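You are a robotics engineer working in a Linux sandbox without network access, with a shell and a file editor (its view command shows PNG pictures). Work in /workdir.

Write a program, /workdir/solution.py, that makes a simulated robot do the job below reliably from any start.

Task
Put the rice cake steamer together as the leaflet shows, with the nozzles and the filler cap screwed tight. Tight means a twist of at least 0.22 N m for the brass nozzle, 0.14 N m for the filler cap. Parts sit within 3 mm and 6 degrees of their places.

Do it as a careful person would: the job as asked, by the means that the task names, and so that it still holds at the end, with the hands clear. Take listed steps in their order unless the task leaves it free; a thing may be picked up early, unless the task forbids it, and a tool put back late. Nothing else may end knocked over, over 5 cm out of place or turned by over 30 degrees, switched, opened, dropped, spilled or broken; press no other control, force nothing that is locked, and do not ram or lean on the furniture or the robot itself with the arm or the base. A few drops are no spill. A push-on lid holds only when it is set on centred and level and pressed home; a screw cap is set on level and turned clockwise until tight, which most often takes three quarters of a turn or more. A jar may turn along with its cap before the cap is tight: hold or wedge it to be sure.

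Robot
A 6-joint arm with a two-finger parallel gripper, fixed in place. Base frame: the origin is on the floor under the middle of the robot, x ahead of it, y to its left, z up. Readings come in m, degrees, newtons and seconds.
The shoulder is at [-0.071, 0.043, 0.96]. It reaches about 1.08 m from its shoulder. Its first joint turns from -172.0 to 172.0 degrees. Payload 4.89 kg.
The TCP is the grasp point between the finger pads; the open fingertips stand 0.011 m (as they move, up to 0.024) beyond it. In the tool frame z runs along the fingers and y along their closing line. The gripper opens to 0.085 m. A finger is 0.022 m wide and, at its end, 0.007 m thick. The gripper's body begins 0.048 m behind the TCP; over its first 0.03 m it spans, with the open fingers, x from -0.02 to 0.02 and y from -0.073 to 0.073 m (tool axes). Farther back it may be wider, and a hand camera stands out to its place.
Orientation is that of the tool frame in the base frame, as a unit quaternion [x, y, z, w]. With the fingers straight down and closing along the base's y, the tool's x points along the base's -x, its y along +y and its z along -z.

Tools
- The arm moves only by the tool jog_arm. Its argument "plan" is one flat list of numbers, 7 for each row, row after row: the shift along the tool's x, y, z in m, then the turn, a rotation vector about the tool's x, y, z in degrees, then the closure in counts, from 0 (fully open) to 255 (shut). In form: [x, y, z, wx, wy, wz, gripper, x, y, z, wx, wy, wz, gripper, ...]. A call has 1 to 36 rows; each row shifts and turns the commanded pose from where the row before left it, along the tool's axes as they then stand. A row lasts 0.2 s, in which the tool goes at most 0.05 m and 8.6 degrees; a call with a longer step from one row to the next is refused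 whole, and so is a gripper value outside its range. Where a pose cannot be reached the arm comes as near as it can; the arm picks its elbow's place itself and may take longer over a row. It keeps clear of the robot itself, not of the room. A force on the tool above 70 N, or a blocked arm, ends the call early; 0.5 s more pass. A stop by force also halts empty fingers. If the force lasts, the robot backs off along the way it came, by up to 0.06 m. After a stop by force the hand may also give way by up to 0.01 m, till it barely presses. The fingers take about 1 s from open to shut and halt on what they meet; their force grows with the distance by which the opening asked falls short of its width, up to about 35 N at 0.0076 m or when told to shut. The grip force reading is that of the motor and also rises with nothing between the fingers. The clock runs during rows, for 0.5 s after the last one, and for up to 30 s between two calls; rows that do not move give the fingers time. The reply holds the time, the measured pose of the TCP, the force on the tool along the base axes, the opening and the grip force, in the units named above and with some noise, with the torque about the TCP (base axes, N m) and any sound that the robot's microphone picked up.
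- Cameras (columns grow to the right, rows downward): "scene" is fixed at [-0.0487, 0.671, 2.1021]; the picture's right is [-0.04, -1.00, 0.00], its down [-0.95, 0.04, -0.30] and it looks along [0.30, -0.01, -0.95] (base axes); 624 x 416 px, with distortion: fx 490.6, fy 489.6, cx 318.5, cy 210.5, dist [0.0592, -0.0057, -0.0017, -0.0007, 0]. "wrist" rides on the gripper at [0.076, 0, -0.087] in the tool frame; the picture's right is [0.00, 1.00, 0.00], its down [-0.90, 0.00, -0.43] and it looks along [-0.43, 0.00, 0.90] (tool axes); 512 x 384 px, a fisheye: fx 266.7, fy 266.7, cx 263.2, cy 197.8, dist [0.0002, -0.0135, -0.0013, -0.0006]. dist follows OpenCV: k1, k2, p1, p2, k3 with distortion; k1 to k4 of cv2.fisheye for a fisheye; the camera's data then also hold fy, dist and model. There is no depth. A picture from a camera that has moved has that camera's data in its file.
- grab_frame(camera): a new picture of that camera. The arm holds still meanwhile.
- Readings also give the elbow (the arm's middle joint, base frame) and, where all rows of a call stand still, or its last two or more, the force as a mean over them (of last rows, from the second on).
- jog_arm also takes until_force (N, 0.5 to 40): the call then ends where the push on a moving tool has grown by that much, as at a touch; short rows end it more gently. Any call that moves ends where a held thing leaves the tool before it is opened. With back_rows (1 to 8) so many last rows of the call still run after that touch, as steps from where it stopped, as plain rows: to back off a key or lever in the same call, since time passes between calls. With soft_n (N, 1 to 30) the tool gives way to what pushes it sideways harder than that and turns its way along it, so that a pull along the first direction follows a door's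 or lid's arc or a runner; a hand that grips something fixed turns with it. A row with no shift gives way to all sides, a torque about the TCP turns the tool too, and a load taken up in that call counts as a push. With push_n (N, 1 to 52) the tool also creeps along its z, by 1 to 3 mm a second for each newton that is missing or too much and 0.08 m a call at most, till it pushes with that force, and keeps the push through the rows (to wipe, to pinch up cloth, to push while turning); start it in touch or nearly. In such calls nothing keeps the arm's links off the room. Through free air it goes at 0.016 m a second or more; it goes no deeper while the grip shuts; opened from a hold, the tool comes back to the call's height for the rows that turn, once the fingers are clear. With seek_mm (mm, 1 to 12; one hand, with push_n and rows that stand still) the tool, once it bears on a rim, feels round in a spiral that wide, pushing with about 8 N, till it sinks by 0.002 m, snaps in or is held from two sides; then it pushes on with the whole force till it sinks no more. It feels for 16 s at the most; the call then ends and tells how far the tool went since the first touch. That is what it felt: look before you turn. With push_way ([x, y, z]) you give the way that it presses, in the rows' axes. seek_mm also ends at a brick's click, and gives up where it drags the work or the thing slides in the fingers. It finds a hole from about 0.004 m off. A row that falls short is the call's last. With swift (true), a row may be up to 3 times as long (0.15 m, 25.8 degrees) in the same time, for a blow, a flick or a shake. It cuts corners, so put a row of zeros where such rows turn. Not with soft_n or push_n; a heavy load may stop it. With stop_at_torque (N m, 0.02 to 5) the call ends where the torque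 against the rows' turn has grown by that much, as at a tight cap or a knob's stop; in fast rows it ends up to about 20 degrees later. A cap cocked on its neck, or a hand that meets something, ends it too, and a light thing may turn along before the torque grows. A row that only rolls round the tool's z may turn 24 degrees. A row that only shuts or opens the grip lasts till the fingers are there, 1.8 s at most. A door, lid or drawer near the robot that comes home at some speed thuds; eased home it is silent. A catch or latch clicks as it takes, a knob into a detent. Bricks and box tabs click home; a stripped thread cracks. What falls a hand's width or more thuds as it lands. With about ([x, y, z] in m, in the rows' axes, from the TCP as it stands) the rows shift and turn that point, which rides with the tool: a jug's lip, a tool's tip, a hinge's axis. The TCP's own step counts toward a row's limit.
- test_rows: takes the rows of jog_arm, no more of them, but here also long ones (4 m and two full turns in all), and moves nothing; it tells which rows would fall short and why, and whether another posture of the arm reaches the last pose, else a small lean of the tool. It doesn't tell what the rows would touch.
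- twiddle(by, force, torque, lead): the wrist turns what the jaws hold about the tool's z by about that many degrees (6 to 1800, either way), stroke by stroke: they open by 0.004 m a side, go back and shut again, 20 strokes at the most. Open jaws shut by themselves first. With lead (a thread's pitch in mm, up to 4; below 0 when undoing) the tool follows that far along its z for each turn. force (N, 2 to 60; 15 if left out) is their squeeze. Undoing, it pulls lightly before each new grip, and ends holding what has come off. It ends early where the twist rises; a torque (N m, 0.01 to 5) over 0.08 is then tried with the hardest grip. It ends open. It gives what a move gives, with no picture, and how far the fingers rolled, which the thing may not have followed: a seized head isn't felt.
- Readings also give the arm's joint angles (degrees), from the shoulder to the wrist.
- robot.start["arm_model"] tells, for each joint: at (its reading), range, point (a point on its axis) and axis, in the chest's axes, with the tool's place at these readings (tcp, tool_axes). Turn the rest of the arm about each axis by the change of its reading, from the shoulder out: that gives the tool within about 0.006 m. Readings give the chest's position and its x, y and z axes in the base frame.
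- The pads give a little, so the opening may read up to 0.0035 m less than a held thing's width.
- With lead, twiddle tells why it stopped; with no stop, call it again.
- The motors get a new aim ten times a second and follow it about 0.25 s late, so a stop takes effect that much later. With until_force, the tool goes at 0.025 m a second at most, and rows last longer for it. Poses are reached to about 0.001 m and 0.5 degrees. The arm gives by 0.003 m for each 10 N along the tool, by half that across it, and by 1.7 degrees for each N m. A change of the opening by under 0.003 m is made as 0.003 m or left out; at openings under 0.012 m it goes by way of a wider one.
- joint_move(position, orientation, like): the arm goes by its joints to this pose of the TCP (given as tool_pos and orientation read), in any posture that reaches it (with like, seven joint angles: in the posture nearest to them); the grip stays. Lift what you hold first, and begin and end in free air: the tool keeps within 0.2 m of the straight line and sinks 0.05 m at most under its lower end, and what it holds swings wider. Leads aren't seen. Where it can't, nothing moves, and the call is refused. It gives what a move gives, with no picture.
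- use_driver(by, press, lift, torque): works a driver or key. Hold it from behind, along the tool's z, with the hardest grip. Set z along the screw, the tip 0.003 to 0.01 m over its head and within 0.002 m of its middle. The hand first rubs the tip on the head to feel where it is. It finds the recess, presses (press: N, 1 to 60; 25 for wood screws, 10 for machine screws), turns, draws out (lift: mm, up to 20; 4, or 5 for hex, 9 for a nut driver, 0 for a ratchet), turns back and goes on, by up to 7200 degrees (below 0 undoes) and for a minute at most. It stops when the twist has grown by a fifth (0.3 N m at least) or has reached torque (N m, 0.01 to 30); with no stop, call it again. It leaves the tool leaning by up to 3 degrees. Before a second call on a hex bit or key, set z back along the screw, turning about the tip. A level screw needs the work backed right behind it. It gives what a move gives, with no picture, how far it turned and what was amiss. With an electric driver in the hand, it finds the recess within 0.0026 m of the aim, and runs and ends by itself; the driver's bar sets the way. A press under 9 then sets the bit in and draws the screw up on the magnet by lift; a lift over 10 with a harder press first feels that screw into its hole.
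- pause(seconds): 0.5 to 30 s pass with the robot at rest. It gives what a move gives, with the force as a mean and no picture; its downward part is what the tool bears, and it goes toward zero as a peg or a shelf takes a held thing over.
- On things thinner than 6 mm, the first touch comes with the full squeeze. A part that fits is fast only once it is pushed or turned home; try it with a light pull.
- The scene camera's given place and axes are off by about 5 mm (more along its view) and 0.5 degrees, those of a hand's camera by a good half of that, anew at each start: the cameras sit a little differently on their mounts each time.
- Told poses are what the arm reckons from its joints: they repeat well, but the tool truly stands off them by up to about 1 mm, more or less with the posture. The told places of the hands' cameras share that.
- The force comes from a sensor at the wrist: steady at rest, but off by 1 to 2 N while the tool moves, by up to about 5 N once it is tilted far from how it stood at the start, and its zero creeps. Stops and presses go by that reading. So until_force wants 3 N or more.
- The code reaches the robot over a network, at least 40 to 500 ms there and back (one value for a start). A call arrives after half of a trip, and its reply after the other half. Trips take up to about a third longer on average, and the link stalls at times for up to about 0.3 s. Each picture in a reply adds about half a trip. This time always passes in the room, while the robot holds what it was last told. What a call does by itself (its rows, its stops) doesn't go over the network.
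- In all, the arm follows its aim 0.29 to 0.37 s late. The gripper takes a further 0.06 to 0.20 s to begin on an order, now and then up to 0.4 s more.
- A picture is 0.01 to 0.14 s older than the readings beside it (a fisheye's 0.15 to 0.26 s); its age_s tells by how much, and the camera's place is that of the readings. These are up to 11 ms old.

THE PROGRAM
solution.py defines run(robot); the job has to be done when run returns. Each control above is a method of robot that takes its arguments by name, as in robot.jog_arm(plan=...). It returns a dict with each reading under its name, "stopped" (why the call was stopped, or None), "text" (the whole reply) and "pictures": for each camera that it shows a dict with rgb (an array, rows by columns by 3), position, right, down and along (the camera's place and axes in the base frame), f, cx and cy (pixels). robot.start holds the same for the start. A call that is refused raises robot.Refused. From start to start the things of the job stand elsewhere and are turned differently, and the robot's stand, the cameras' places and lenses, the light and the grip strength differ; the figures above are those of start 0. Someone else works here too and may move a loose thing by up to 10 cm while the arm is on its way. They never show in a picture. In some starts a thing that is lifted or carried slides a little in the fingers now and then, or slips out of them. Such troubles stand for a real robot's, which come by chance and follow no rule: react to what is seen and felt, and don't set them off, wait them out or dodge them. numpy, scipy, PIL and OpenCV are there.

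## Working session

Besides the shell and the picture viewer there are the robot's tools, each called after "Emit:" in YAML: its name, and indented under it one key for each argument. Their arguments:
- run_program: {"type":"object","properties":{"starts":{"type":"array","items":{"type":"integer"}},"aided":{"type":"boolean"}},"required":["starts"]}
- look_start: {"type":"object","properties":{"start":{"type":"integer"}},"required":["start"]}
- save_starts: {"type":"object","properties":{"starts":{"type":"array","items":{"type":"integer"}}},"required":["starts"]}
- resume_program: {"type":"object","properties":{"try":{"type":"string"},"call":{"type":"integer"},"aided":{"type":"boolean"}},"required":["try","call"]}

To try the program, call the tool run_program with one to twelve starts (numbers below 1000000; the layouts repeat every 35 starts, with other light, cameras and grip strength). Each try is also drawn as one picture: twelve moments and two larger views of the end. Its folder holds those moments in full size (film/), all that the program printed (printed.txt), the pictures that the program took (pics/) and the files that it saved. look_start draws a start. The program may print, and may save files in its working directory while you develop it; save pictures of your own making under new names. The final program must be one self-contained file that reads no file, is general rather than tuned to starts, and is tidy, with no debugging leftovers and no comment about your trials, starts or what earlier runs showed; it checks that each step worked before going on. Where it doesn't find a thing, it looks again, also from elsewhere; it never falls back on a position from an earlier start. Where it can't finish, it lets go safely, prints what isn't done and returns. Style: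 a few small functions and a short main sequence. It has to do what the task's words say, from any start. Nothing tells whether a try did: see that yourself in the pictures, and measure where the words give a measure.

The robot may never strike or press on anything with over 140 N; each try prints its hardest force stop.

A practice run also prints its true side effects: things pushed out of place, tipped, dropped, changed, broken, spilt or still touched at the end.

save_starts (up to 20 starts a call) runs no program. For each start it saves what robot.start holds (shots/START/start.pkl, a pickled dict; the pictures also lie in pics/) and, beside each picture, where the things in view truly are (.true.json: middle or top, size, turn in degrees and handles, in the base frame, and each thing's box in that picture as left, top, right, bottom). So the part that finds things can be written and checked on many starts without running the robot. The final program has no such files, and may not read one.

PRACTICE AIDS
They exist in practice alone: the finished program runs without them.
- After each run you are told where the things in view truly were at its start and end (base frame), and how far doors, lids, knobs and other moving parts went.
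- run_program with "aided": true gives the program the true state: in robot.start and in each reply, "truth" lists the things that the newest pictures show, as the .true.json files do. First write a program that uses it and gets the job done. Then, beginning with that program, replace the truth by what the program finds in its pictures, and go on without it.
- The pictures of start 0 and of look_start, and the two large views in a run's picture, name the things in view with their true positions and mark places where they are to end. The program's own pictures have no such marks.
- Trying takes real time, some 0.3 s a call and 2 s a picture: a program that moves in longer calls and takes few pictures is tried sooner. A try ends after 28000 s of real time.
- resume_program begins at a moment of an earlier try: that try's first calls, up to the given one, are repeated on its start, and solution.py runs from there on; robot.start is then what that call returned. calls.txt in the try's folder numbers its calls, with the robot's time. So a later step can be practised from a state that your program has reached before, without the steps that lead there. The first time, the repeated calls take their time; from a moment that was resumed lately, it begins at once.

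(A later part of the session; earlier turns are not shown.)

```bash
cd /workdir; ls; wc -l src/*.py; cat src/60_steps.py
```

```text
dev
pics
runs
shots
solution.py
src
start0
  160 src/10_shapes.py
  305 src/20_vision.py
  236 src/30_plan.py
   73 src/40_arm.py
  190 src/50_job.py
  349 src/60_steps.py
 1313 total


# ---------------------------------------------------------------- the steps

def goals_at(bench, kind, place):
    """The ways in which a part may go on its seat: turned as it fits, and with a first turn if it is screwed."""
    first_turn = (0, -FIRST_TURN / 2, -FIRST_TURN) if SEATS[kind].twist else (0,)
    return [[bench.boiler.pose @ pose_of(place * MM, turn(UP * (yaw + more))) for more in first_turn]
            for yaw in range(0, 360, 120 if kind == 'dish' else 10)]


def take_hold(bench, tool, grip, touch=0):
    """Lets the open hand down from over a part to a grasp and shuts it there. Within touch mm of the grasp
    the fingertips may meet the ground, and then stay just over it."""
    arm, up = bench.arm, np.cross(np.cross(tool[:3, 1], UP), tool[:3, 1])
    heights = steps((arm.aim - tool)[2, 3] / up[2] / MM, touch, 5) + steps(touch, -2 * bool(touch), 1.3)
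    if not arm.follow([shifted(tool, up * height * MM) for height in heights], until_force=5):
        if not touch or (arm.tool - tool)[2, 3] > touch * MM:
            bench.blocked.append(tool[:3, 1])
            raise Trouble('something is in the way of the fingers')
        dev_state(arm, 'touched %.1f' % ((arm.tool - tool)[2, 3] / MM))  #DEV
        arm.follow([shifted(arm.aim, up * (finger_tip(grip.width * MM) - finger_tip(arm.opening) + 0.4 * MM))])
    arm.shut_on(grip)
    dev_state(arm, 'shut')  #DEV


def look_closely(bench, part):
    """Corrects the pose of the loose part under the hand; one that is not there is in doubt from then on."""
    view, others = bench.arm.look(), bench.things(part)
    pose, quality = fit(view, part, (2, 2, 0.3, 0, 0, 2 * (part.kind in TURNS)), others)
    dev_fit(bench, view, 'pick', part, pose, quality)  #DEV
    if lean_of(pose) > 1:
        quality = 0
    if quality < 0.85:
        askew = fit_askew(view, part, others, [part.view] * bool(part.view))
        dev_fit(bench, view, 'askew', part, *askew)  #DEV
        if askew[1] > max(quality + 0.08, GOOD_FIT):
            pose, quality = askew
    if quality < 0.65:
        part.view = None
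        raise Trouble(f'the {part.kind} is no longer where it was')
    part.pose = pose


def pick_up(bench, part, grip, grasp):
    """Has a close look at a loose part, takes it and lifts it."""
    arm, tool, bench.grip = bench.arm, part.pose @ grasp, grip
    up = np.cross(np.cross(tool[:3, 1], UP), tool[:3, 1])
    bench.travel(shifted(tool, up * (45 if part.lying else part.shape.height - grip.low + 22) * MM),
                 (grip.width + grip.play) * MM)
    look_closely(bench, part)
    take_hold(bench, part.pose @ grasp, grip, max(6, grip.width / 4) * (part.lying or part.kind == 'dish'))
    bench.loose.remove(part)
    bench.clutter += [Thing('stand', part.pose)] * bool(part.fitted)
    bench.taken, bench.load = Thing(part.kind, part.pose), Thing(part.kind, np.linalg.inv(arm.tool) @ part.pose)
    bench.load.pose[1, 3] = np.linalg.inv(grasp)[1, 3]
    arm.lift(0.028)
    dev_lifted(bench)  #DEV


def resting_place(bench):
    """A pose on a tray for the part in hand, upright if the grasp allows it; else the one that it was taken from."""
    for lying in (False, True):
        places = bench.open_places(bench.load, lying)
        costs = pose_cost(bench.body, places @ np.linalg.inv(bench.load.pose), 0.035,
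                          bench.arm.opening + EASE * MM, bench.things())
        if np.isfinite(costs).any():
            return places[np.argmin(costs + np.linspace(0, 3, len(costs)))]
    return bench.taken.pose


def put_down(bench):
    """Sets the part in hand down; at a second place, if it meets something at the first."""
    arm = bench.arm
    for last in (False, True):
        there = bench.load.at(resting_place(bench))
        tool = there.pose @ np.linalg.inv(bench.load.pose)
        bench.travel(shifted(tool, UP * 0.035))
        arm.follow([shifted(tool, UP * h * MM) for h in steps(35, 8, 5) + steps(8, -12, 1.3)], until_force=4)
        dev_state(arm, 'put down %s lean %.0f off %.1f' % (bench.held.foot, lean_of(bench.held.pose), (arm.tool - tool)[2, 3] / MM))  #DEV
        if last or (arm.tool - tool)[2, 3] < 9 * MM:
            break
        bench.clutter.append(there)
        arm.lift(0.03)
    bench.loose.append(bench.held)
    let_go(bench, there.kind, bench.grip)


def make_way(bench, part):
    """Sets a part down anew in the open, or, if the hand cannot get at it, a neighbour of it.
    After trouble, a part that lies is taken at another place than before."""
    near = [t for t in bench.loose if apart(t.middle, part.middle) < 0.14]
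    for thing in sorted(near, key=lambda t: apart(t.middle, part.middle)):
        grips = [GRIPS[thing.kind]] + SPARE_GRIPS.get(thing.kind, []) * int(thing.lying)
        for lying in (False, True)[:1 + thing.lying]:
            goals = bench.open_places(thing, lying)[:, None]
            for grip in np.roll(grips, -max(bench.troubles - 1, 0)):
                cost, grasp, goal = plan_grasp(bench, thing, grip, goals, 0.035)
                if cost < np.inf:
                    dev_plan(bench, cost, grasp, goal, thing)  #DEV
                    pick_up(bench, thing, grip, grasp)
                    measure_load(bench, bench.arm.look(), 0)
                    return put_down(bench)
    raise Trouble(f'the {part.kind} cannot be reached')


def fetch(bench, kind, place):
    """Picks up a loose part of a kind, if need be after standing it up or making room.
    Gives the pose that it is to take, in the boiler's frame."""
    goals, rise = goals_at(bench, kind, place), (SEATS[kind].entry + 15) * MM
    for _ in range(6):
        parts = search(bench, kind)
        plans = [(*plan_grasp(bench, part, GRIPS[kind], goals, rise), part) for part in parts if not part.lying]
        cost, grasp, goal, part = min(plans, key=lambda plan: plan[0], default=[np.inf] * 4)
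        if cost < np.inf:
            dev_plan(bench, cost, grasp, goal, part)  #DEV
            pick_up(bench, part, GRIPS[kind], grasp)
            return np.linalg.inv(bench.boiler.pose) @ goal
        make_way(bench, parts[0])
    raise Trouble(f'no {kind} can be taken to its seat')


def measure_load(bench, view, enough=0.5):
    """Finds how the part sits in the fingers: as it was, unless the picture shows that it has slid down or swung."""
    arm = bench.arm
    arm.make_sure_of(bench.grip)
    pads = pose_of(moved(arm.tool, (0, 0, 0.012)), turn(UP * bearing(arm.tool[:3, 0])))
    spread = np.array((2, 0.7, 2, 2, 3, 2) if bench.load.kind == 'dish' else (2, 0.5, 2, 0.5, 3, 0))
    pose, quality = None, -1
    notes = ''  #DEV
    for share in (0.2, 0.2 + 5 * np.eye(6)[2], 1, 3):
        tried = fit(view, bench.held, spread * share, (), pads)
        notes += '%.2f/' % tried[1]  #DEV
        if tried[1] > quality + 0.08:
            pose, quality = tried
    dev_fit(bench, view, 'held', bench.held, pose, quality, notes)  #DEV
    if quality < enough:
        raise Trouble(f'the {bench.load.kind} does not sit in the fingers as it should')
    bench.load.pose = np.linalg.inv(arm.tool) @ pose


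def measure_boiler(bench, view, others):
    pose, quality = fit(view, bench.boiler, (2, 2, 0, 0, 0, 1.2), others)
    dev_fit(bench, view, 'boiler', bench.boiler, pose, quality)  #DEV
    if quality < 0.6:
        raise Trouble('the boiler is no longer where it was')
    bench.boiler.pose = pose


def set_on(bench, goal):
    """Brings the part in hand over its seat and lets it down until it bears there, feeling round on a rim."""
    arm, kind = bench.arm, bench.load.kind
    seat = SEATS[kind]

    def tool_at(height):
        return shifted(bench.boiler.pose @ goal @ np.linalg.inv(bench.load.pose), UP * height * MM)

    def seated():
        arm.make_sure_of(bench.grip)
        dev_state(arm, 'down, short by %.1f' % ((arm.tool - tool_at(seat.thread))[2, 3] / MM))  #DEV
        return abs((arm.tool - tool_at(seat.thread))[2, 3]) < (2.8 if seat.thread else seat.entry / 3) * MM

    back = polar(-(bench.load.shape.radius + 10) * MM, bearing(tool_at(0)[:3, 0]))
    stands = np.array([bench.body.drawn_in(shifted(tool_at(seat.entry + more), back)) for more in range(28, 200, 10)])
    bench.travel(stands[np.argmax(bench.body.room(stands, arm.opening, bench.things(), bench.load) > 0.018)])
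    view = arm.look()
    measure_load(bench, view)
    measure_boiler(bench, view, [bench.held])
    for _ in range(3):
        bench.travel(tool_at(seat.entry + 8))
        measure_load(bench, arm.look())
        dev_offset(bench)  #DEV
        arm.settle(tool_at(seat.entry + 4))
        dev_err(arm, tool_at(seat.entry + 4))  #DEV
        inside, near = seat.entry - 5, min(seat.entry - 5, seat.thread + 6)
        heights = steps(seat.entry + 4, inside, 1.3) + steps(inside, near, 4) + steps(near, seat.thread - 10, 1.3)
        if arm.follow([tool_at(height) for height in heights], until_force=4):
            raise Trouble(f'the {kind} does not bear on its seat')
        if seated():
            return
        arm.follow([], rest=4, push_n=6, push_way=(-arm.tool[2, :3]).tolist(), seek_mm=4)
        arm.aim = arm.tool
        if seated():
            return
        arm.lift(max(tool_at(seat.entry + 8)[2, 3] - arm.tool[2, 3], 0.008))
    raise Trouble(f'the {kind} does not go on its seat')


def let_go(bench, kind, grip):
    """Opens the fingers and lifts them off a part."""
    bench.load = None
    bench.arm.follow([(grip.width + EASE) * MM])
    bench.arm.lift((SHAPES[kind].height - grip.low + 14 + 30 * (kind == 'sleeve')) * MM)


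def check(bench, kind, place):
    """Sees, if need be from other sides, that a part sits on its seat or on the start of its thread."""
    for roll in (None, -90, 90):
        if roll:
            find_boiler(bench)
        part = bench.seated(kind, place, SEATS[kind].thread)
        view = bench.look_at(part.foot, 0.28, roll, 5) if roll else bench.arm.look()
        boiler, quality = fit(view, bench.boiler, (2, 2, 0, 0, 0, 1.2), [part])
        dev_fit(bench, view, 'boiler', bench.boiler, boiler, quality)  #DEV
        if quality > 0.7:
            bench.boiler.pose = boiler
        part = bench.seated(kind, place, SEATS[kind].thread)
        pose, quality = fit(view, part, (1.5, 1.5, 1.5, 0.5, 0.5, 0), [bench.boiler])
        dev_fit(bench, view, 'check', part, pose, quality)  #DEV
        if quality > 0.65 and np.linalg.norm(pose[:3, 3] - part.foot) < 5 * MM:
            return
    raise Trouble(f'the {kind} is not in its place')


def place_part(bench, kind, place):
    """Takes a part of a kind and leaves it on its seat, a threaded one with a first turn.
    One that slipped out right over the seat may be there already."""
    arm, bench.turned = bench.arm, 0
    for part in bench.loose:
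        if apart(part.pose, bench.seated(kind, place).pose) < 0.02:
            bench.loose.remove(part)
            return check(bench, kind, place)
    set_on(bench, fetch(bench, kind, place))
    if SEATS[kind].thread:
        arm.follow(helix(arm.aim, bench.held.foot, steps(0, FIRST_TURN, 20), MM / FIRST_TURN), stop_at_torque=0.2)
        dev_state(arm, 'first turn')  #DEV
        bench.turned = FIRST_TURN
    let_go(bench, kind, GRIPS[kind])
    check(bench, kind, place)


def come_over(bench, part, tool, grip):
    bench.travel(shifted(tool, UP * (part.shape.height - grip.low + 12) * MM), (grip.width + EASE) * MM)


def screw_down(bench, kind, place):
    """Turns a part down its thread, stroke by stroke and slowly at the end, until it is snug."""
    arm, part = bench.arm, bench.seated(kind, place)
    sink = SEATS[kind].thread * MM / THREAD_TURN
    grip, grasp, stroke = plan_stroke(bench, part, [GRIPS[kind]], 128)
    print('   stroke', stroke, 'tilt', 180 - lean_of(grasp))  #DEV

    def start():
        return shifted(part.pose @ grasp, UP * sink * max(THREAD_TURN - bench.turned, 0))

    come_over(bench, part, start(), grip)
    take_hold(bench, start(), grip)
    for _ in range(int(1.5 * THREAD_TURN / stroke) + 2):
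        fast = np.clip(THREAD_TURN - 60 - bench.turned, 0, stroke)
        free = (arm.follow(helix(start(), part.foot, steps(0, fast, 23.5), sink), stop_at_torque=0.2)
                and arm.follow(helix(start(), part.foot, steps(fast, stroke, 6), sink), stop_at_torque=0.13))
        done = (bearing(start()[:3, 1]) - bearing(arm.aim[:3, 1]) + 10) % 360 - 10
        bench.turned += done
        dev_state(arm, 'stroke %.0f turned %.0f' % (done, bench.turned))  #DEV
        if not free and bench.turned > THREAD_TURN - 60:
            return let_go(bench, kind, grip)
        arm.follow([(grip.width + EASE) * MM, *helix(start(), part.foot, steps(done, 0, 23.5))], rest=2)
        if arm.sync():
            arm.settle(start())
        arm.shut_on(grip)
    raise Trouble(f'the {kind} does not go down its thread')


def tighten(bench, kind, place):
    """Grips a part that is snug, well inside the room for turning it, and turns it on by small steps
    until the wrist feels its twist."""
    arm, twist, part = bench.arm, SEATS[kind].twist, bench.seated(kind, place)

    def felt():
        return (arm.torque + np.cross(arm.tool[:3, 3] - part.foot, arm.force))[2]

    grip, grasp, stroke = plan_stroke(bench, part, WRENCHES[kind], 48)
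    print('   wrench', stroke, 'tilt', 180 - lean_of(grasp), 'grip', WRENCHES[kind].index(grip))  #DEV
    lead = (0.25, 0.45, 0.6)[bench.troubles % 3] * stroke
    start = helix(part.pose @ grasp, part.foot, [lead])[0]
    for _ in range(4):
        come_over(bench, part, start, grip)
        idle = most = felt()
        take_hold(bench, start, grip)
        for pose in helix(start, part.foot, steps(0, min(0.85 * stroke - lead, 44), 2)):
            arm.follow([pose], rest=1)
            most = max(most, felt())
            print(' %.2f' % (felt() - idle), end='')  #DEV
            if most - idle > twist:
                break
        dev_state(arm, 'idle %.2f' % idle)  #DEV
        let_go(bench, kind, grip)
        dev_twist(most - felt())  #DEV
        if most - felt() > 0.87 * twist:
            return
    raise Trouble(f'the {kind} does not get tight')


def fit_part(bench, kind):
    """Fits a part of a kind to the farthest seat that is open; from then on it counts as part of the boiler."""
    seats = bench.open_seats[kind]
    seats.sort(key=lambda place: np.linalg.norm(bench.seated(kind, place).foot - bench.body.base))
    x0, y0, z0 = place = seats[-1]
    for step in (place_part, screw_down, tighten) if SEATS[kind].thread else (place_part,):
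        persist(bench, step, kind, place)
    bench.boiler.fitted += tuple((x + x0, y + y0, foot + z0, top + z0, *rest)
                                 for x, y, foot, top, *rest in SHAPES[kind].solids)
    seats.pop()
    dev_save(bench, kind + ' done')  #DEV


def back_off(bench):
    """Frees the hand after trouble: a part that it still carries is set down."""
    arm = bench.arm
    arm.follow([], rest=3)
    if bench.load and arm.opening > 0.8 * MM:
        return put_down(bench)
    if bench.load:
        bench.loose.append(bench.taken.at(shifted(bench.taken.pose, (bench.held.foot - bench.taken.foot) * (1, 1, 0))))
    bench.load = None
    arm.follow([min(arm.opening + EASE * MM, 0.085)] * (arm.closure == 255))
    arm.lift(0.06)


def persist(bench, step, *arguments):
    """Does a step; after trouble it backs off, looks for the boiler anew and tries again."""
    bench.blocked = []
    for bench.troubles in range(6):
        try:
            if bench.troubles:
                back_off(bench)
                find_boiler(bench)
            return step(bench, *arguments)
        except (Trouble, bench.arm.robot.Refused) as trouble:
            print('Trouble:', trouble)
            dev_trouble(bench, trouble)  #DEV
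    raise Trouble(f'{step.__name__} did not work')


def run(robot):
    robot = Counted(robot)  #DEV
    bench = Bench(robot)
    try:
        persist(bench, survey)
        dev_save(bench, 'surveyed')  #DEV
        if dev_order(bench): return dev_end(bench)  #DEV
        for kind, seats in bench.open_seats.items():
            while seats:
                fit_part(bench, kind)
    except Trouble:
        print('Not done:', ', '.join(kind for kind, seats in bench.open_seats.items() if seats))
    with suppress(Trouble, robot.Refused):
        back_off(bench)
    dev_end(bench)  #DEV
```

```bash
cd /workdir; cat src/30_plan.py
```

```text
# ---------------------------------------------------------------- reach and room

def hand_axes(heading, tilt):
    """Fingers down, closing level, the camera toward heading, the fingertips swung that way by tilt."""
    return turn(UP * heading) @ turn([0, -tilt, 0]) @ np.diag([1.0, -1.0, -1.0])


class Body:
    """The arm's measures, for poses of the tool (one, or an array of them)."""

    def __init__(self, start):
        model = start['arm_model']
        base, shoulder, _, elbow, wrist1, wrist2, wrist3 = np.array(model['point'])
        axis = np.array(model['axis'])
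        self.base = base + start['chest position']
        self.span = sum(np.linalg.norm(np.cross(link, axis[1])) for link in (elbow - shoulder, wrist1 - elbow))
        self.aside = (wrist2 - base) @ axis[1]
        self.link = abs((wrist3 - wrist2) @ axis[5])
        self.length = (np.array(model['tcp']) - wrist2) @ axis[6]
        self.ground = 0.0

    def wrist(self, tools):
        """The middles of the wrist's three housings, the reach that is left (m) and the last joint's angle."""
        third = tools[..., :3, 3] - self.length * tools[..., :3, 2]
        x, y, _ = np.moveaxis(third - self.base, -1, 0)
        across = polar(1.0, np.degrees(np.arctan2(y, x) - np.arcsin(self.aside / np.hypot(x, y))) + 90)
        out = np.cross(tools[..., :3, 2], across)
        out /= np.linalg.norm(out, axis=-1, keepdims=True)
        second = third - self.link * out
        first = second - self.aside * across
        roll = np.degrees(np.arctan2((out * tools[..., :3, 1]).sum(-1), -(out * tools[..., :3, 0]).sum(-1)))
        return np.stack([first, second, third], -2), self.span - np.linalg.norm(first - self.base, axis=-1), roll

    def slack(self, tools):
        return self.wrist(tools)[1]

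    def roll(self, tools):
        return self.wrist(tools)[2]

    def outward(self, point):
        return bearing(point - self.base)

    def drawn_in(self, tool, slack=0.012):
        """The pose, drawn toward the robot as far as it takes to reach it."""
        for _ in range(4):
            tool = shifted(tool, polar(min(self.slack(tool) - slack, 0), self.outward(tool[:3, 3])))
        return tool

    def room(self, tools, opening, things, load=None):
        """The least distance (m) of the hand, the wrist and a load (a thing, posed in the tool frame) from things
        and, but for the fingers, from the ground."""
        balls = hand_balls(opening)
        if load is not None:
            balls = np.vstack([balls, np.pad(load.skin(GRIPS[load.kind].sag), ((0, 0), (0, 1)))])
        points = balls[:, :3] @ np.swapaxes(tools[..., :3, :3], -1, -2) + tools[..., None, :3, 3]
        points = np.concatenate([points, self.wrist(tools)[0]], -2)
        radii = np.r_[balls[:, 3], 0.075, 0.065, 0.065]
        heights = (points[..., 2] - radii - self.ground)[..., (radii == 0) | (radii > 0.012)]
        return np.minimum(clearance(points, radii, things), heights.min(-1))


def clearance(points, radii, things):
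    """The least distance (m) of a set of balls from things."""
    least = np.ones(points.shape[:-2])
    for thing in things:
        px, py, pz = np.moveaxis(moved(np.linalg.inv(thing.pose), points) / MM, -1, 0)
        for x, y, foot, top, bore, radius, _ in thing.solids:
            r = np.hypot(px - x, py - y)
            gap = np.hypot(np.maximum(np.maximum(r - radius, bore - r), 0),
                           np.maximum(np.maximum(pz - top, foot - pz), 0))
            least = np.minimum(least, (gap * MM - radii).min(-1))
    return least


def hand_balls(opening):
    """Balls (x, y, z, radius in the tool frame) that fill the fingers, the gripper's body and the camera."""
    half, tip = opening / 2 / MM, finger_tip(opening) / MM
    side = [(x, half + 3.5, tip - back, 3.5) for x in (-7.5, 7.5) for back in (3.5, 12, 22)]
    side += [(0, half + 7, tip - 28, 10), (0, half + 14, tip - 48, 17), (0, half + 22, tip - 60, 20),
             (0, min(half + 38, 55), -62, 22), (0, 25, -66, 22)]
    middle = [(0, 0, -66, 21), (0, 0, -95, 44), (0, 0, -140, 48), (0, 0, -185, 52), (45, 0, -115, 28),
              (80, -10, -98, 30), (80, 10, -98, 30)]
    return np.array(side + [(x, -y, z, r) for x, y, z, r in side] + middle) * MM


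def between(start, goal, swing):
    """Poses from start to goal that swing about the upright by so many degrees and tip the short way."""
    tip = turn_of(turn(-UP * swing) @ goal[:3, :3] @ start[:3, :3].T)
    way = goal[:3, 3] - start[:3, 3]
    count = 2 * int(max(np.linalg.norm(way) / 0.046, np.hypot(swing, np.linalg.norm(tip)) / 8.2)) + 2
    return [pose_of(start[:3, 3] + s * way, turn(UP * swing * s) @ turn(tip * s) @ start[:3, :3])
            for s in np.arange(1, count + 1) / count]


def route(body, start, goal, opening, things, load=None):
    """The ways up and across, and down to a goal: as low as leaves room, and within the last joint's range."""
    rough = wrapped(body.outward(goal[:3, 3]) - body.outward(start[:3, 3])) - body.roll(goal) + body.roll(start)
    swing = rough + wrapped(bearing(goal[:3, 1]) - bearing(start[:3, 1]) - rough)
    at_ends = body.room(np.array([start, goal]), opening, things, load).min()
    for height in max(start[2, 3], goal[2, 3]) + np.arange(0, 0.3, 0.015):
        first, second = (shifted(end, UP * (height - end[2, 3])) for end in (start, goal))
        legs = [[body.drawn_in(pose, 0.008) for pose in between(*leg)]
                for leg in ((start, first, 0), (first, second, swing), (second, goal, 0))]
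        rise, across, fall = (body.room(np.array(leg), opening, things, load).min() for leg in legs)
        if across > 0.022 and min(rise, fall) > min(at_ends, 0.01) - 0.002:
            return legs[0][1::2] + legs[1][1::2], legs[2][1::2]
    raise Trouble('no free way for the arm')


# ---------------------------------------------------------------- grips

@dataclass
class Grip:
    """Where a part is held (mm): the width, the lowest height for the fingertips and the top of what they hold,
    the place of that off the part's axis (across and along the closing line), the play before shutting,
    the greatest tilt (degrees), and how far the part may sag when it is carried."""
    width: float
    low: float
    top: float
    out: tuple = (0, 0)
    play: float = 16.0
    tilt: float = 40.0
    sag: float = 0.0

    def pose(self, heading, tilt, side):
        """The tool's pose in the frame of the part."""
        axes = hand_axes(heading, tilt)
        tip = self.low + 11 * abs(np.sin(np.radians(tilt)))
        middle = turn(UP * heading) @ (side * self.out[0], side * self.out[1], (tip + self.top) / 2)
        beyond = finger_tip(self.width * MM) - (middle[2] - tip) * MM / np.cos(np.radians(tilt))
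        return pose_of(middle * MM - beyond * axes[:, 2], axes)

    def ways(self):
        """The tilts, the least first, and the sides that it can be taken with."""
        return [(tilt, side) for tilt in sorted(np.arange(-self.tilt, self.tilt + 1, 4), key=abs)
                for side in (1, -1)[:1 + any(self.out)]]

    def across(self, lean, side, roll=0):
        """The tool's pose in the frame of a part that lies: the hand leans toward its top, its camera to a side."""
        sin, cos = np.sin(np.radians(lean)), np.cos(np.radians(lean))
        tip = np.array((11 * abs(sin) - min(self.width / 2, 12), 0, self.low + 11 * cos)) * MM
        axes = hand_axes(90 + 90 * side, side * (90 - lean))
        return pose_of(np.zeros(3), turn(UP * roll)) @ pose_of(tip - finger_tip(self.width * MM) * axes[:, 2], axes)

    def choices(self, part):
        """Sets of grasps for a part, each with a cost."""
        if part.lying:
            return [(0.2 * abs(lean - 45) + 1.5 * abs(roll), np.array([self.across(lean, side, roll)]))
                    for roll in (0, 10, -10) for lean in (45, 50, 40, 35, 30, 25, 10, 0, -10, -20, -30, -40)
                    for side in (1, -1)]
        return [(abs(tilt) * (1.0 if self.sag else 0.4) + 0.1 * tilt,
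                 np.array([self.pose(heading, tilt, side) for heading in range(0, 360, 10)]))
                for tilt, side in self.ways()]

    def holds(self, opening):
        return -2.2 < opening / MM - self.width < 6


GRIPS = {'dish': Grip(3, 3, 16, (0, 79), play=13, tilt=24, sag=40), 'nozzle': Grip(22, 14.5, 30, tilt=28),
         'cap': Grip(32, 7, 22, play=13, tilt=24), 'tube': Grip(34, 80, 108), 'sleeve': Grip(44, 17, 40, play=14),
         'stick': Grip(14, 106, 136)}
# A nozzle is tightened by its wide base, where the pads have more leverage; by its spigot only for want of room.
WRENCHES = {'nozzle': [Grip(36, 3, 12, (4, 0), tilt=20), Grip(36, 2.5, 12, tilt=32), GRIPS['nozzle']],
            'cap': [GRIPS['cap']]}
# Higher holds, for a hand that has to reach over the tubes.
HIGH_GRIPS = {'stick': [Grip(14, 114, 136), Grip(14, 121, 136)]}
# Where else a part that lies may be taken.
SPARE_GRIPS = {'nozzle': [Grip(36, 3, 12)], 'tube': [Grip(34, 61, 89), Grip(34, 44, 72)],
               'stick': [Grip(14, 87, 117), Grip(14, 66, 96), Grip(20, 22, 50)]}
EASE = 8


def pose_cost(body, tools, rise, opening, things):
    """How bad these poses are for work that also needs the pose higher by rise; infinite where they won't do."""
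    slack = np.minimum(body.slack(tools), body.slack(tools + pose_of(UP * rise) - np.eye(4))) / MM
    roll, room = np.abs(body.roll(tools)), body.room(tools, opening, things) / MM
    cost = 0.6 * np.maximum(28 - slack, 0) + np.interp(room, (1, 6, 14), (14, 2, 0)) + 0.3 * np.maximum(roll - 150, 0)
    return np.where((slack > 9) & (roll < 165) & (room > 1) & (tools[..., 2, 2] < -0.4), cost, np.inf)


def plan_grasp(bench, thing, grip, goals, rise):
    """The cost, the grasp and the goal that suit both the pick and the placing best.
    Each of the goals is a list of poses that the thing is to pass through, coming down by rise to the first.
    Closing lines along which the fingers were blocked are avoided."""
    body, things, roll = bench.body, bench.things(thing), bench.body.roll(bench.arm.tool)
    best, opening, goals = (np.inf, None, None), (grip.width + grip.play) * MM, np.array(goals)
    for cost, grasps in grip.choices(thing):
        picks = thing.pose @ grasps
        pick_costs = (pose_cost(body, picks, 0.05, opening, things) + 0.01 * np.abs(body.roll(picks) - roll)
                      + sum(20 * (picks[:, :3, 1] @ line) ** 4 for line in bench.blocked))
        for index in np.argsort(pick_costs)[:36 if any(grip.out) else 1]:
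            least = pick_costs[index] + cost
            if least < best[0]:
                places = goals @ grasps[index]
                costs = (least + pose_cost(body, places, rise, opening, things).max(1)
                         + 0.02 * np.abs(body.roll(places[:, 0]) - body.roll(picks[index])))
                if costs.min(initial=np.inf) < best[0]:
                    best = (costs.min(), grasps[index], goals[costs.argmin(), 0])
    return best


def longest_stroke(body, part, grip, enough, things):
    """The grasps, 4 degrees apart, of a free clockwise stroke: as upright as allows enough of it."""
    best = []
    for tilt, side in grip.ways():
        grasps = np.array([grip.pose(heading, tilt, side) for heading in np.arange(0, -720, -4)])
        tools = part.pose @ grasps
        fine = (np.isfinite(pose_cost(body, tools, 0.035, 0.0, ()))
                & (body.room(tools, (grip.width + EASE) * MM, things) > 2.2 * MM))
        best = max(best, max(np.split(grasps, np.flatnonzero(~fine)), key=len)[1:], key=len)
        if 4 * (len(best) - 1) >= enough:
            break
    return best


def plan_stroke(bench, part, grips, enough):
    """The first of the grips that has room to turn a part, the grasp to begin with and the stroke (degrees)."""
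    for grip in grips:
        grasps = longest_stroke(bench.body, part, grip, enough, bench.things())
        if len(grasps) > 5:
            return grip, grasps[0], 4 * (len(grasps) - 1)
    raise Trouble(f'there is no room to turn the {part.kind}')


def helix(start, axis, angles, sink=0.0):
    """A pose swung clockwise about an upright axis by each of the angles, sinking by so much for each degree."""
    swings = [(angle, turn(-UP * angle)) for angle in angles]
    return [pose_of(axis + swing @ (start[:3, 3] - axis) - UP * sink * angle, swing @ start[:3, :3])
            for angle, swing in swings]


def steps(begin, end, most):
    """Even steps of at most that size from begin (left out) to end."""
    return list(np.linspace(begin, end, int(np.ceil(abs(end - begin) / most)) + 1)[1:])
```

```bash
cd /workdir; cat src/10_shapes.py src/40_arm.py src/50_job.py
```

```text
"""Puts the rice cake steamer together: dish, nozzles, filler cap, tubes, sleeves, push stick."""
from contextlib import suppress
from dataclasses import dataclass

import cv2
import numpy as np
from scipy.optimize import least_squares
from scipy.spatial import ConvexHull
from scipy.spatial.transform import Rotation

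MM = 0.001
UP = np.array([0.0, 0.0, 1.0])


class Trouble(Exception):
    """A step cannot be finished."""


# ---------------------------------------------------------------- poses

def pose_of(position, axes=np.eye(3)):
    pose = np.eye(4)
    pose[:3, :3], pose[:3, 3] = axes, position
    return pose


def turn(degrees):
    return Rotation.from_rotvec(degrees, degrees=True).as_matrix()


def turn_of(axes):
    return Rotation.from_matrix(axes).as_rotvec(degrees=True)


def moved(pose, points):
    return np.asarray(points) @ pose[:3, :3].T + pose[:3, 3]


def shifted(pose, shift):
    return pose_of(pose[:3, 3] + shift, pose[:3, :3])


def polar(radius, degrees, z=0.0):
    a = np.radians(degrees)
    return np.stack(np.broadcast_arrays(radius * np.cos(a), radius * np.sin(a), z), -1)


def bearing(vector):
    return np.degrees(np.arctan2(vector[1], vector[0]))


def wrapped(degrees):
    return (degrees + 180.0) % 360.0 - 180.0


def lean_of(pose):
    return np.degrees(np.arccos(np.clip(pose[2, 2], -1, 1)))


def apart(a, b):
    return float(np.hypot(*(a[:2, 3] - b[:2, 3])))


# ---------------------------------------------------------------- the parts (mm, from the foot's middle)

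@dataclass
class Shape:
    """solids: upright pipes (x, y, foot, top, bore radius, radius, edges that show), with the edges
    b(ase), o(uter rim), f(ar rim), i(nner rim), s(ides). colours: rings (height, radius, colour) that tell the part.
    flank: the radius of the side that shows when it lies."""
    solids: list
    colours: list
    radius: float
    height: float
    flank: float = 0.0


STUDS = polar(54.0, np.array([90.0, 210.0, 330.0]))
HOLDER = polar(102.0, 130.0)
SHAPES = {
    'boiler': Shape([(0, 0, 0, 76, 0, 84.5, 'o'), (0, 0, 78, 94, 7.4, 11, 'bos'), (0, 0, 94, 96, 7.4, 9, 'i'),
                     (*HOLDER[:2], 10, 64.5, 11, 14, 'i'), (104, 0, 45, 66, 0, 26, ''), (-104, 0, 45, 66, 0, 26, '')]
                    + [(x, y, 78, 94, 2.5, 5.5, 'is') for x, y, _ in STUDS],
                    [(78, 30, 'pale'), (78, 76, 'pale'), (95, 9, 'warm'), (78, 105, 'wood')], 85, 96),
    'dish': Shape([(0, 0, 0, 3, 18, 44, 'i'), (0, 0, 0.5, 15.8, 77.5, 80.5, 'bo')]
                  + [(x, y, 0, 3, 6.75, 9, 'i') for x, y, _ in STUDS],
                  [(3, 25, 'white'), (3, 42, 'white'), (3, 12, 'vivid')], 80.5, 16),
    'nozzle': Shape([(0, 0, 0.4, 12.5, 6, 17.8, 'bos'), (0, 0, 12.5, 29.6, 6, 11, 'os'), (0, 0, 29.6, 32, 6.2, 9, 'i')],
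                    [(12, 15, 'brass'), (31, 9, 'brass'), (32, 2, 'dark')], 18, 32, 12),
    'cap': Shape([(0, 0, 0.6, 19.8, 0, 16, 'bos'), (0, 0, 19.8, 22, 0, 13, '')],
                 [(22, 4, 'red'), (22, 13, 'red')], 16, 22, 16),
    'tube': Shape([(0, 0, 0, 36, 11.6, 17, 'bs'), (0, 0, 37, 38.8, 11.6, 19.8, 'o'), (0, 0, 40, 108.3, 11.6, 17, 'os'),
                   (0, 0, 108.3, 110, 11.6, 15, 'i')],
                  [(110, 14, 'wood'), (110, 3, 'dark'), (110, 8, 'dark')], 20, 110, 17),
    'sleeve': Shape([(0, 0, 0.8, 39.7, 17.75, 22.2, 'bos'), (0, 0, 1, 38.7, 17.75, 21, 'i')],
                    [(40, 20, 'purple')], 22, 40, 22),
    'stick': Shape([(0, 0, 0, 50.3, 0, 10.1, 'bs'), (0, 0, 54, 135.5, 0, 7, 'fs')],
                   [(136, 4, 'brown'), (105, 4, 'brown'), (75, 4, 'brown'), (40, 7, 'brown')], 10, 138, 8),
    'stand': Shape([(0, 0, 0, 21, 10.5, 17, 'i')], [], 17, 21),
}
BARE_BOILER = [(78, 32, 'grey'), (78, 74, 'grey'), (95, 9, 'brass'), (78, 105, 'wood')]
TURNS = {'boiler': range(0, 360, 24), 'dish': range(0, 120, 24)}
STANDS = {'stick': [tuple(SHAPES['stand'].solids), ()]}
# The holder's mouth and the handles' grips tell which way the boiler faces.
MARKS = {'dark': HOLDER + polar(5, np.arange(0, 360, 60), 64),
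         'brown': np.array([(x, y, 58) for x in (-114, 114) for y in (-10, 0, 10)])}
# hue from, hue to, least and most saturation, least and most brightness
COLOURS = {'red': (-14, 12, 0.6, 1, 0.3, 1), 'purple': (-105, -65, 0.35, 1, 0.08, 1),
           'vivid': (-180, 180, 0.3, 1, 0.1, 1), 'brass': (30, 62, 0.6, 1, 0.2, 1),
           'wood': (28, 64, 0.2, 0.72, 0.4, 1), 'brown': (5, 31, 0.5, 1, 0.12, 1),
           'pale': (-180, 180, 0, 0.3, 0.25, 1), 'white': (-180, 180, 0, 0.25, 0.6, 1),
           'warm': (-14, 62, 0.6, 1, 0.2, 1), 'grey': (-180, 180, 0, 0.3, 0.25, 0.85),
           'dark': (-180, 180, 0, 1, 0, 0.36)}


@dataclass(eq=False)
class Thing:
    """A part at a pose, with the solids of the parts that are fitted to it, and the view that it was found in."""
    kind: str
    pose: np.ndarray
    fitted: tuple = ()
    view: object = None

    def at(self, pose):
        return Thing(self.kind, pose, self.fitted)

    @property
    def solids(self):
        return [*self.shape.solids, *self.fitted]

    @property
    def shape(self):
        return SHAPES[self.kind]

    @property
    def foot(self):
        return self.pose[:3, 3]

    @property
    def middle(self):
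        return self.pose @ pose_of(UP * self.shape.height / 2 * MM)

    @property
    def lying(self):
        return lean_of(self.pose) > 45

    def skin(self, sag=0.0):
        """Points round the part, and down to sag (mm) under its foot."""
        levels = np.linspace(-sag, self.shape.height, 5)[:, None]
        return moved(self.pose, polar(self.shape.radius, np.arange(0, 360, 20), levels).reshape(-1, 3) * MM)

    def overlaps(self, other):
        a, b = (moved(t.pose, np.linspace(0, UP * t.shape.height * MM, 20)) for t in (self, other))
        return np.linalg.norm(a[:, None] - b, axis=2).min() < 0.6 * (self.shape.radius + other.shape.radius) * MM


def laid(kind, place, heading):
    """A part that lies with its middle over a place on the ground and its top toward heading; its x is up."""
    shape, axes = SHAPES[kind], turn(UP * (heading + 180)) @ turn([0, -90, 0])
    return Thing(kind, pose_of(place + (UP * shape.flank - axes[:, 2] * shape.height / 2) * MM, axes))


# ---------------------------------------------------------------- moving

class Arm:
    """The robot's controls in base-frame poses, with the latest readings."""

    def __init__(self, robot):
        self.robot, self.body, self.mount, self.closure = robot, Body(robot.start), np.eye(4), 0.0
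        self.read(robot.start)
        self.aim = self.tool

    def read(self, reply):
        self.tool = pose_of(reply['tool_pos'], Rotation.from_quat(reply['orientation']).as_matrix())
        self.force, self.torque = np.array(reply['force']), np.array(reply['wrist_torque'])
        self.opening, self.squeeze, self.stopped = reply['opening'], reply['gripper_force'], reply['stopped']
        self.reply = reply  #DEV
        dev_reply(self, reply)  #DEV

    def follow(self, path, step=0.048, rest=0, **options):
        """Goes through a path of poses and finger openings (m), by at most step per row, then rests some rows.
        Gives whether it got to the end: only a stop that the options ask for may keep it from that."""
        rows = []
        for goal in path:
            if np.ndim(goal) == 0:
                self.closure = float(np.clip(255 * (1 - goal / 0.085), 0, 255))
                rows.append((0, 0, 0, 0, 0, 0, self.closure))
                continue
            shift, swing = goal[:3, 3] - self.aim[:3, 3], turn_of(self.aim[:3, :3].T @ goal[:3, :3]).round(6)
            most = 8.4 if swing[:2].any() or np.linalg.norm(shift) > MM else 23.8
            count = int(np.ceil(max(np.linalg.norm(shift) / step, np.linalg.norm(swing) / most) - 1e-6))
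            rows += [(*shift @ self.aim[:3, :3] @ turn(swing * i / count) / count, *swing / count, self.closure)
                     for i in range(count)]
            self.aim = goal
        rows += [(0, 0, 0, 0, 0, 0, self.closure)] * rest
        for first in range(0, len(rows), 36):
            self.read(self.robot.jog_arm(plan=np.ravel(rows[first:first + 36]).tolist(), **options))
            if self.stopped:
                self.aim = self.tool
                if not options:
                    raise Trouble(f'the arm was stopped ({self.stopped})')
                return False
        return True

    def sync(self):
        """At rest in free air: moves the reckoned aim to the measured pose, where the arm's steps don't explain it."""
        shift, swing = (self.tool - self.aim)[:3, 3], turn_of(self.tool[:3, :3] @ self.aim[:3, :3].T)
        shift, swing = shift * (np.abs(shift) > (0.6 * MM, 0.6 * MM, 1.2 * MM)), swing * (np.abs(swing) > 0.4)
        self.aim = pose_of(self.aim[:3, 3] + shift, turn(swing) @ self.aim[:3, :3])
        return shift.any() or swing.any()

    def settle(self, pose):
        """Goes straight to a pose nearby, in free air, and trims what the readings show to be left over."""
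        for _ in range(3):
            self.follow([pose], 0.015, rest=1)
            if not self.sync():
                break

    def lift(self, height):
        self.follow([self.body.drawn_in(shifted(self.aim, UP * height), 0.003)], 0.012, rest=2)

    def shut_on(self, grip):
        """Shuts the fingers and makes sure that they hold something of the grip's width."""
        self.follow([0.0])
        self.make_sure_of(grip)

    def make_sure_of(self, grip):
        if not grip.holds(self.opening):
            raise Trouble('the part is not in the fingers')

    def look(self, camera='wrist'):
        picture = self.robot.grab_frame(camera=camera)['pictures'][camera]
        return View(picture, self.mount, self.tool, self.opening) if camera == 'wrist' else View(picture)


# ---------------------------------------------------------------- the bench

@dataclass
class Seat:
    """Where parts of a kind go (mm, in the boiler's frame), the height over that where they begin to slide on,
    the height where a thread takes them, and the twist (N m) that they are tightened with."""
    places: np.ndarray
    entry: float
    thread: float = 0.0
    twist: float = 0.0


SEATS = {'dish': Seat(np.array([UP * 78]), 18), 'nozzle': Seat(STUDS + UP * 81, 13, 5.2, 0.3),
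         'cap': Seat(np.array([UP * 82]), 14, 6, 0.2), 'tube': Seat(STUDS + UP * 93, 20),
         'sleeve': Seat(STUDS + UP * 133, 70), 'stick': Seat(np.array([HOLDER + UP * 18]), 46.5)}
FIRST_TURN, THREAD_TURN = 40, 1080
GOOD_FIT = 0.78
TRAY = 4 * MM
USUAL_TABLE = 0.74


class Bench:
    """The arm, and where things were last seen: the boiler with what is on it, the loose parts, the part in hand."""

    def __init__(self, robot):
        self.arm = Arm(robot)
        self.body = self.arm.body
        self.boiler, self.loose, self.clutter, self.trays, self.blocked = None, [], [], [], []
        self.load, self.grip, self.taken, self.turned, self.troubles = None, None, None, 0, 0
        self.open_seats = {kind: list(seat.places) for kind, seat in SEATS.items()}

    def things(self, *but):
        return [t for t in [self.boiler, *self.loose, *self.clutter] if t is not None and t not in but]

    def travel(self, goal, opening=None):
        """Takes the hand to a pose by a free way, and sets the fingers to an opening on arriving."""
        arm = self.arm
        arm.sync()
        over, down = route(self.body, arm.aim, goal, max(arm.opening, opening or 0), self.things(), self.load)
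        down += [opening] * (opening is not None)
        for path in (over, down) if over[-1][2, 3] > goal[2, 3] + 0.01 else (over + down,):
            arm.follow(path, rest=2)
            arm.sync()

    def look_at(self, point, distance, roll, tilt):
        """A picture of a point from about that distance, with the last joint at about roll."""
        axes = hand_axes(self.body.outward(point) + 180 - roll, tilt)
        self.travel(self.body.drawn_in(pose_of(point - axes @ (0.076 - 0.2 * distance, 0, 0.98 * distance - 0.087),
                                               axes), 0.025))
        return self.arm.look()

    def note_loose(self, view, wanted=None):
        """Takes in and gives the loose parts that a view shows; one at a new place replaces one that is not seen."""
        middle = np.r_[view.pose[:2, 3] + 0.3 * view.pose[:2, 2] * (view.pose[2, 3] - self.table), self.table + TRAY]
        seen = []
        for kind, seats in self.open_seats.items():
            known, count = [t for t in self.loose if t.kind == kind], len(seats)
            fits = detect(view, kind, STANDS.get(kind, [()]), middle, [self.boiler], count + 2 * bool(count))
            found = self.believed(view, fits)[:count]
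            in_doubt = [t for t in known if not (t.view and any(apart(t.middle, p.middle) < 5 * MM for p in found))]
            if (any(view.shows(t.skin(), self.things(t)).all() for t in in_doubt)
                    or kind == wanted and len(known) - len(in_doubt) < count):
                fits += detect_astray(view, kind, middle, [self.boiler])
                found = self.believed(view, fits)[:count]
            unseen = sorted((t for t in known if not any(map(t.overlaps, found))),
                            key=lambda t: (t.view is None, len(outline(view, t)[0])))
            self.loose = [t for t in self.loose if t.kind != kind] + (found + unseen)[:count]
            seen += found
        dev_loose(self, view)  #DEV
        return seen

    def believed(self, view, fits):
        """The parts that fit well and stand free of the boiler and of those that explain more of the picture."""
        parts = []
        for part, quality in sorted(fits, key=lambda f: (GOOD_FIT - f[1]) * len(outline(view, f[0])[0])):
            if (quality > GOOD_FIT and apart(part.middle, self.boiler.pose) > 0.1 and not any(map(part.overlaps, parts))
                    and view.shows(part.skin(), [self.boiler, *parts]).mean() > 0.6):
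                parts.append(part)
        return parts

    def open_places(self, part, lying):
        """The clearest poses on the trays where a part could stand, or else lie so that it can be stood up."""
        grip, things, rated = GRIPS[part.kind], self.things(part), []
        leaning = np.array([grip.across(38, side) for side in (1, -1)])
        for tray in self.trays:
            xs, ys = (np.arange(low, high, 0.02) for low, high in zip(tray.min_bound, tray.max_bound))
            for place in (np.array((x, y, self.table + TRAY)) for x in xs for y in ys):
                headings = self.body.outward(place) + np.arange(90, 271, 45)
                for there in [laid(part.kind, place, h) for h in headings] if lying else [part.at(pose_of(place))]:
                    skin = there.skin()
                    if (skin[:, :2] @ tray.equations[:, :2].T + tray.equations[:, 2]).max() > 0.003:
                        continue
                    if lying and pose_cost(self.body, there.pose @ leaning, 0.05, 0.06, things).min() > 5:
                        continue
                    gap = min(clearance(skin, 0, things), 0.07)
                    if gap > 0.02:
                        rated.append((gap - 0.1 * np.linalg.norm(place - self.body.base), there.pose))
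        return np.array([pose @ pose_of(np.zeros(3), turn(UP * yaw))
                         for _, pose in sorted(rated, key=lambda r: -r[0])[:300 if lying else 20]
                         for yaw in range(0, 1 if lying else 360, 20)]).reshape(-1, 4, 4)

    def seated(self, kind, place, height=0.0):
        """A part of a kind at a place on the boiler, or higher by height (mm)."""
        return Thing(kind, self.boiler.pose @ pose_of((place + UP * height) * MM))

    @property
    def table(self):
        return self.boiler.foot[2]

    @property
    def sides(self):
        """Points on the table to the right and to the left of the boiler."""
        return [self.boiler.foot + polar(0.29, self.body.outward(self.boiler.foot) + swing, 0.03)
                for swing in (-108, 92)]

    @property
    def held(self):
        return self.load.at(self.arm.tool @ self.load.pose)


def find_boiler(bench):
    """Finds the boiler where it was or where the scene picture shows it, else by looking round."""
    arm, known = bench.arm, bench.boiler
    ahead = known.foot if known else np.r_[arm.tool[:2, 3], USUAL_TABLE]
    likely = [ahead] if known else [place for place, *_ in
                                    spot(arm.look('scene'), [rings(BARE_BOILER)], 100, ahead, 0.9, 3 * MM, 2)]
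    around = [np.r_[bench.body.base[:2], ahead[2]] + polar(0.75, bench.body.outward(ahead) + swing)
              for swing in (-25, 5, -55, 35, -85)]
    for point in likely + around:
        view = bench.look_at(point + UP * 0.08, 0.32, 0, -5)
        for boiler, quality in detect(view, 'boiler', [known.fitted if known else ()], point, count=3)[:1]:
            print('boiler', boiler.foot, quality)  #DEV
            if quality > 0.68:
                bench.boiler = boiler.at(facing([view], boiler, known))
                return
    raise Trouble('the boiler was not found')


def feel_height(bench):
    """Touches the boiler's top with the fingertips, between the studs, and corrects its height by that."""
    arm, boiler = bench.arm, bench.boiler
    point = min(moved(boiler.pose, polar(48, np.array([30, 150, 270]), 78) * MM),
                key=lambda p: np.linalg.norm(p - bench.body.base))
    touch = pose_of(point + UP * finger_tip(0.016), hand_axes(bench.body.outward(point) + 180, 0))
    bench.travel(shifted(touch, UP * 0.035), 0.016)
    if arm.follow([shifted(touch, UP * h * MM) for h in steps(35, 8, 5) + steps(8, -10, 1.3)], until_force=4):
        raise Trouble('the boiler was not felt where it was seen')
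    dev_state(arm, 'felt %.1f' % ((arm.tool - touch)[2, 3] / MM))  #DEV
    boiler.pose = shifted(boiler.pose, UP * (arm.tool - touch)[2, 3])
    arm.lift(0.03)


def calibrate(bench):
    """Finds how the hand's camera sits, from pictures of the boiler with the hand turned five ways and a touch."""
    views = [bench.look_at(bench.boiler.foot + UP * 0.08, *way)
             for way in ((0.2, -150, 22), (0.22, -75, 0), (0.2, 150, 22), (0.22, 75, 0), (0.2, 0, -20))]
    bench.boiler.pose = facing(views, bench.boiler)
    bench.boiler.pose, _, quality = find_mount(views, bench.boiler, (5, 5, 4, 0, 0, 5))
    print('calibration', bench.boiler.foot, quality)  #DEV
    if quality < GOOD_FIT:
        raise Trouble('the pictures of the boiler do not agree')
    feel_height(bench)
    bench.boiler.pose, mount, quality = find_mount(views, bench.boiler, (5, 5, 0.1, 0, 0, 5))
    bench.arm.mount, bench.body.ground = bench.arm.mount @ mount, bench.table + TRAY
    print('calibration', bench.boiler.foot, bench.arm.mount[:3, 3] / MM, quality)  #DEV


def search(bench, kind):
    """Looks for loose parts of a kind from several sides: where they were last seen, then beside the boiler."""
    known = sorted((t for t in bench.loose if t.kind == kind), key=lambda t: bool(t.view) and not t.lying)
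    group = [np.r_[t.middle[:2, 3], bench.table + 0.035] for t in known if apart(t.middle, known[0].middle) < 0.18]
    near = np.copysign(90, bench.body.roll(bench.arm.aim))
    for roll, tilt in np.roll([(near, 5), (-near, 5), (140, 15), (0, -10)], -bench.troubles, 0):
        for point in ([np.mean(group, 0)] if group else []) + bench.sides:
            seen = [t for t in bench.note_loose(bench.look_at(point, 0.33, roll, tilt), kind) if t.kind == kind]
            if seen:
                return seen
    raise Trouble(f'no {kind} is to be seen')


def survey(bench):
    """Finds the boiler, the camera's mount, the parts on both sides and the ground that they take up on their trays."""
    find_boiler(bench)
    calibrate(bench)
    for point in bench.sides:
        bench.note_loose(bench.look_at(point, 0.34, -90, 5))
    groups = [[t.skin()[:, :2] for t in bench.loose if np.linalg.norm(t.foot - side) < 0.25] for side in bench.sides]
    bench.trays = [ConvexHull(np.vstack(group)) for group in groups if group]
```

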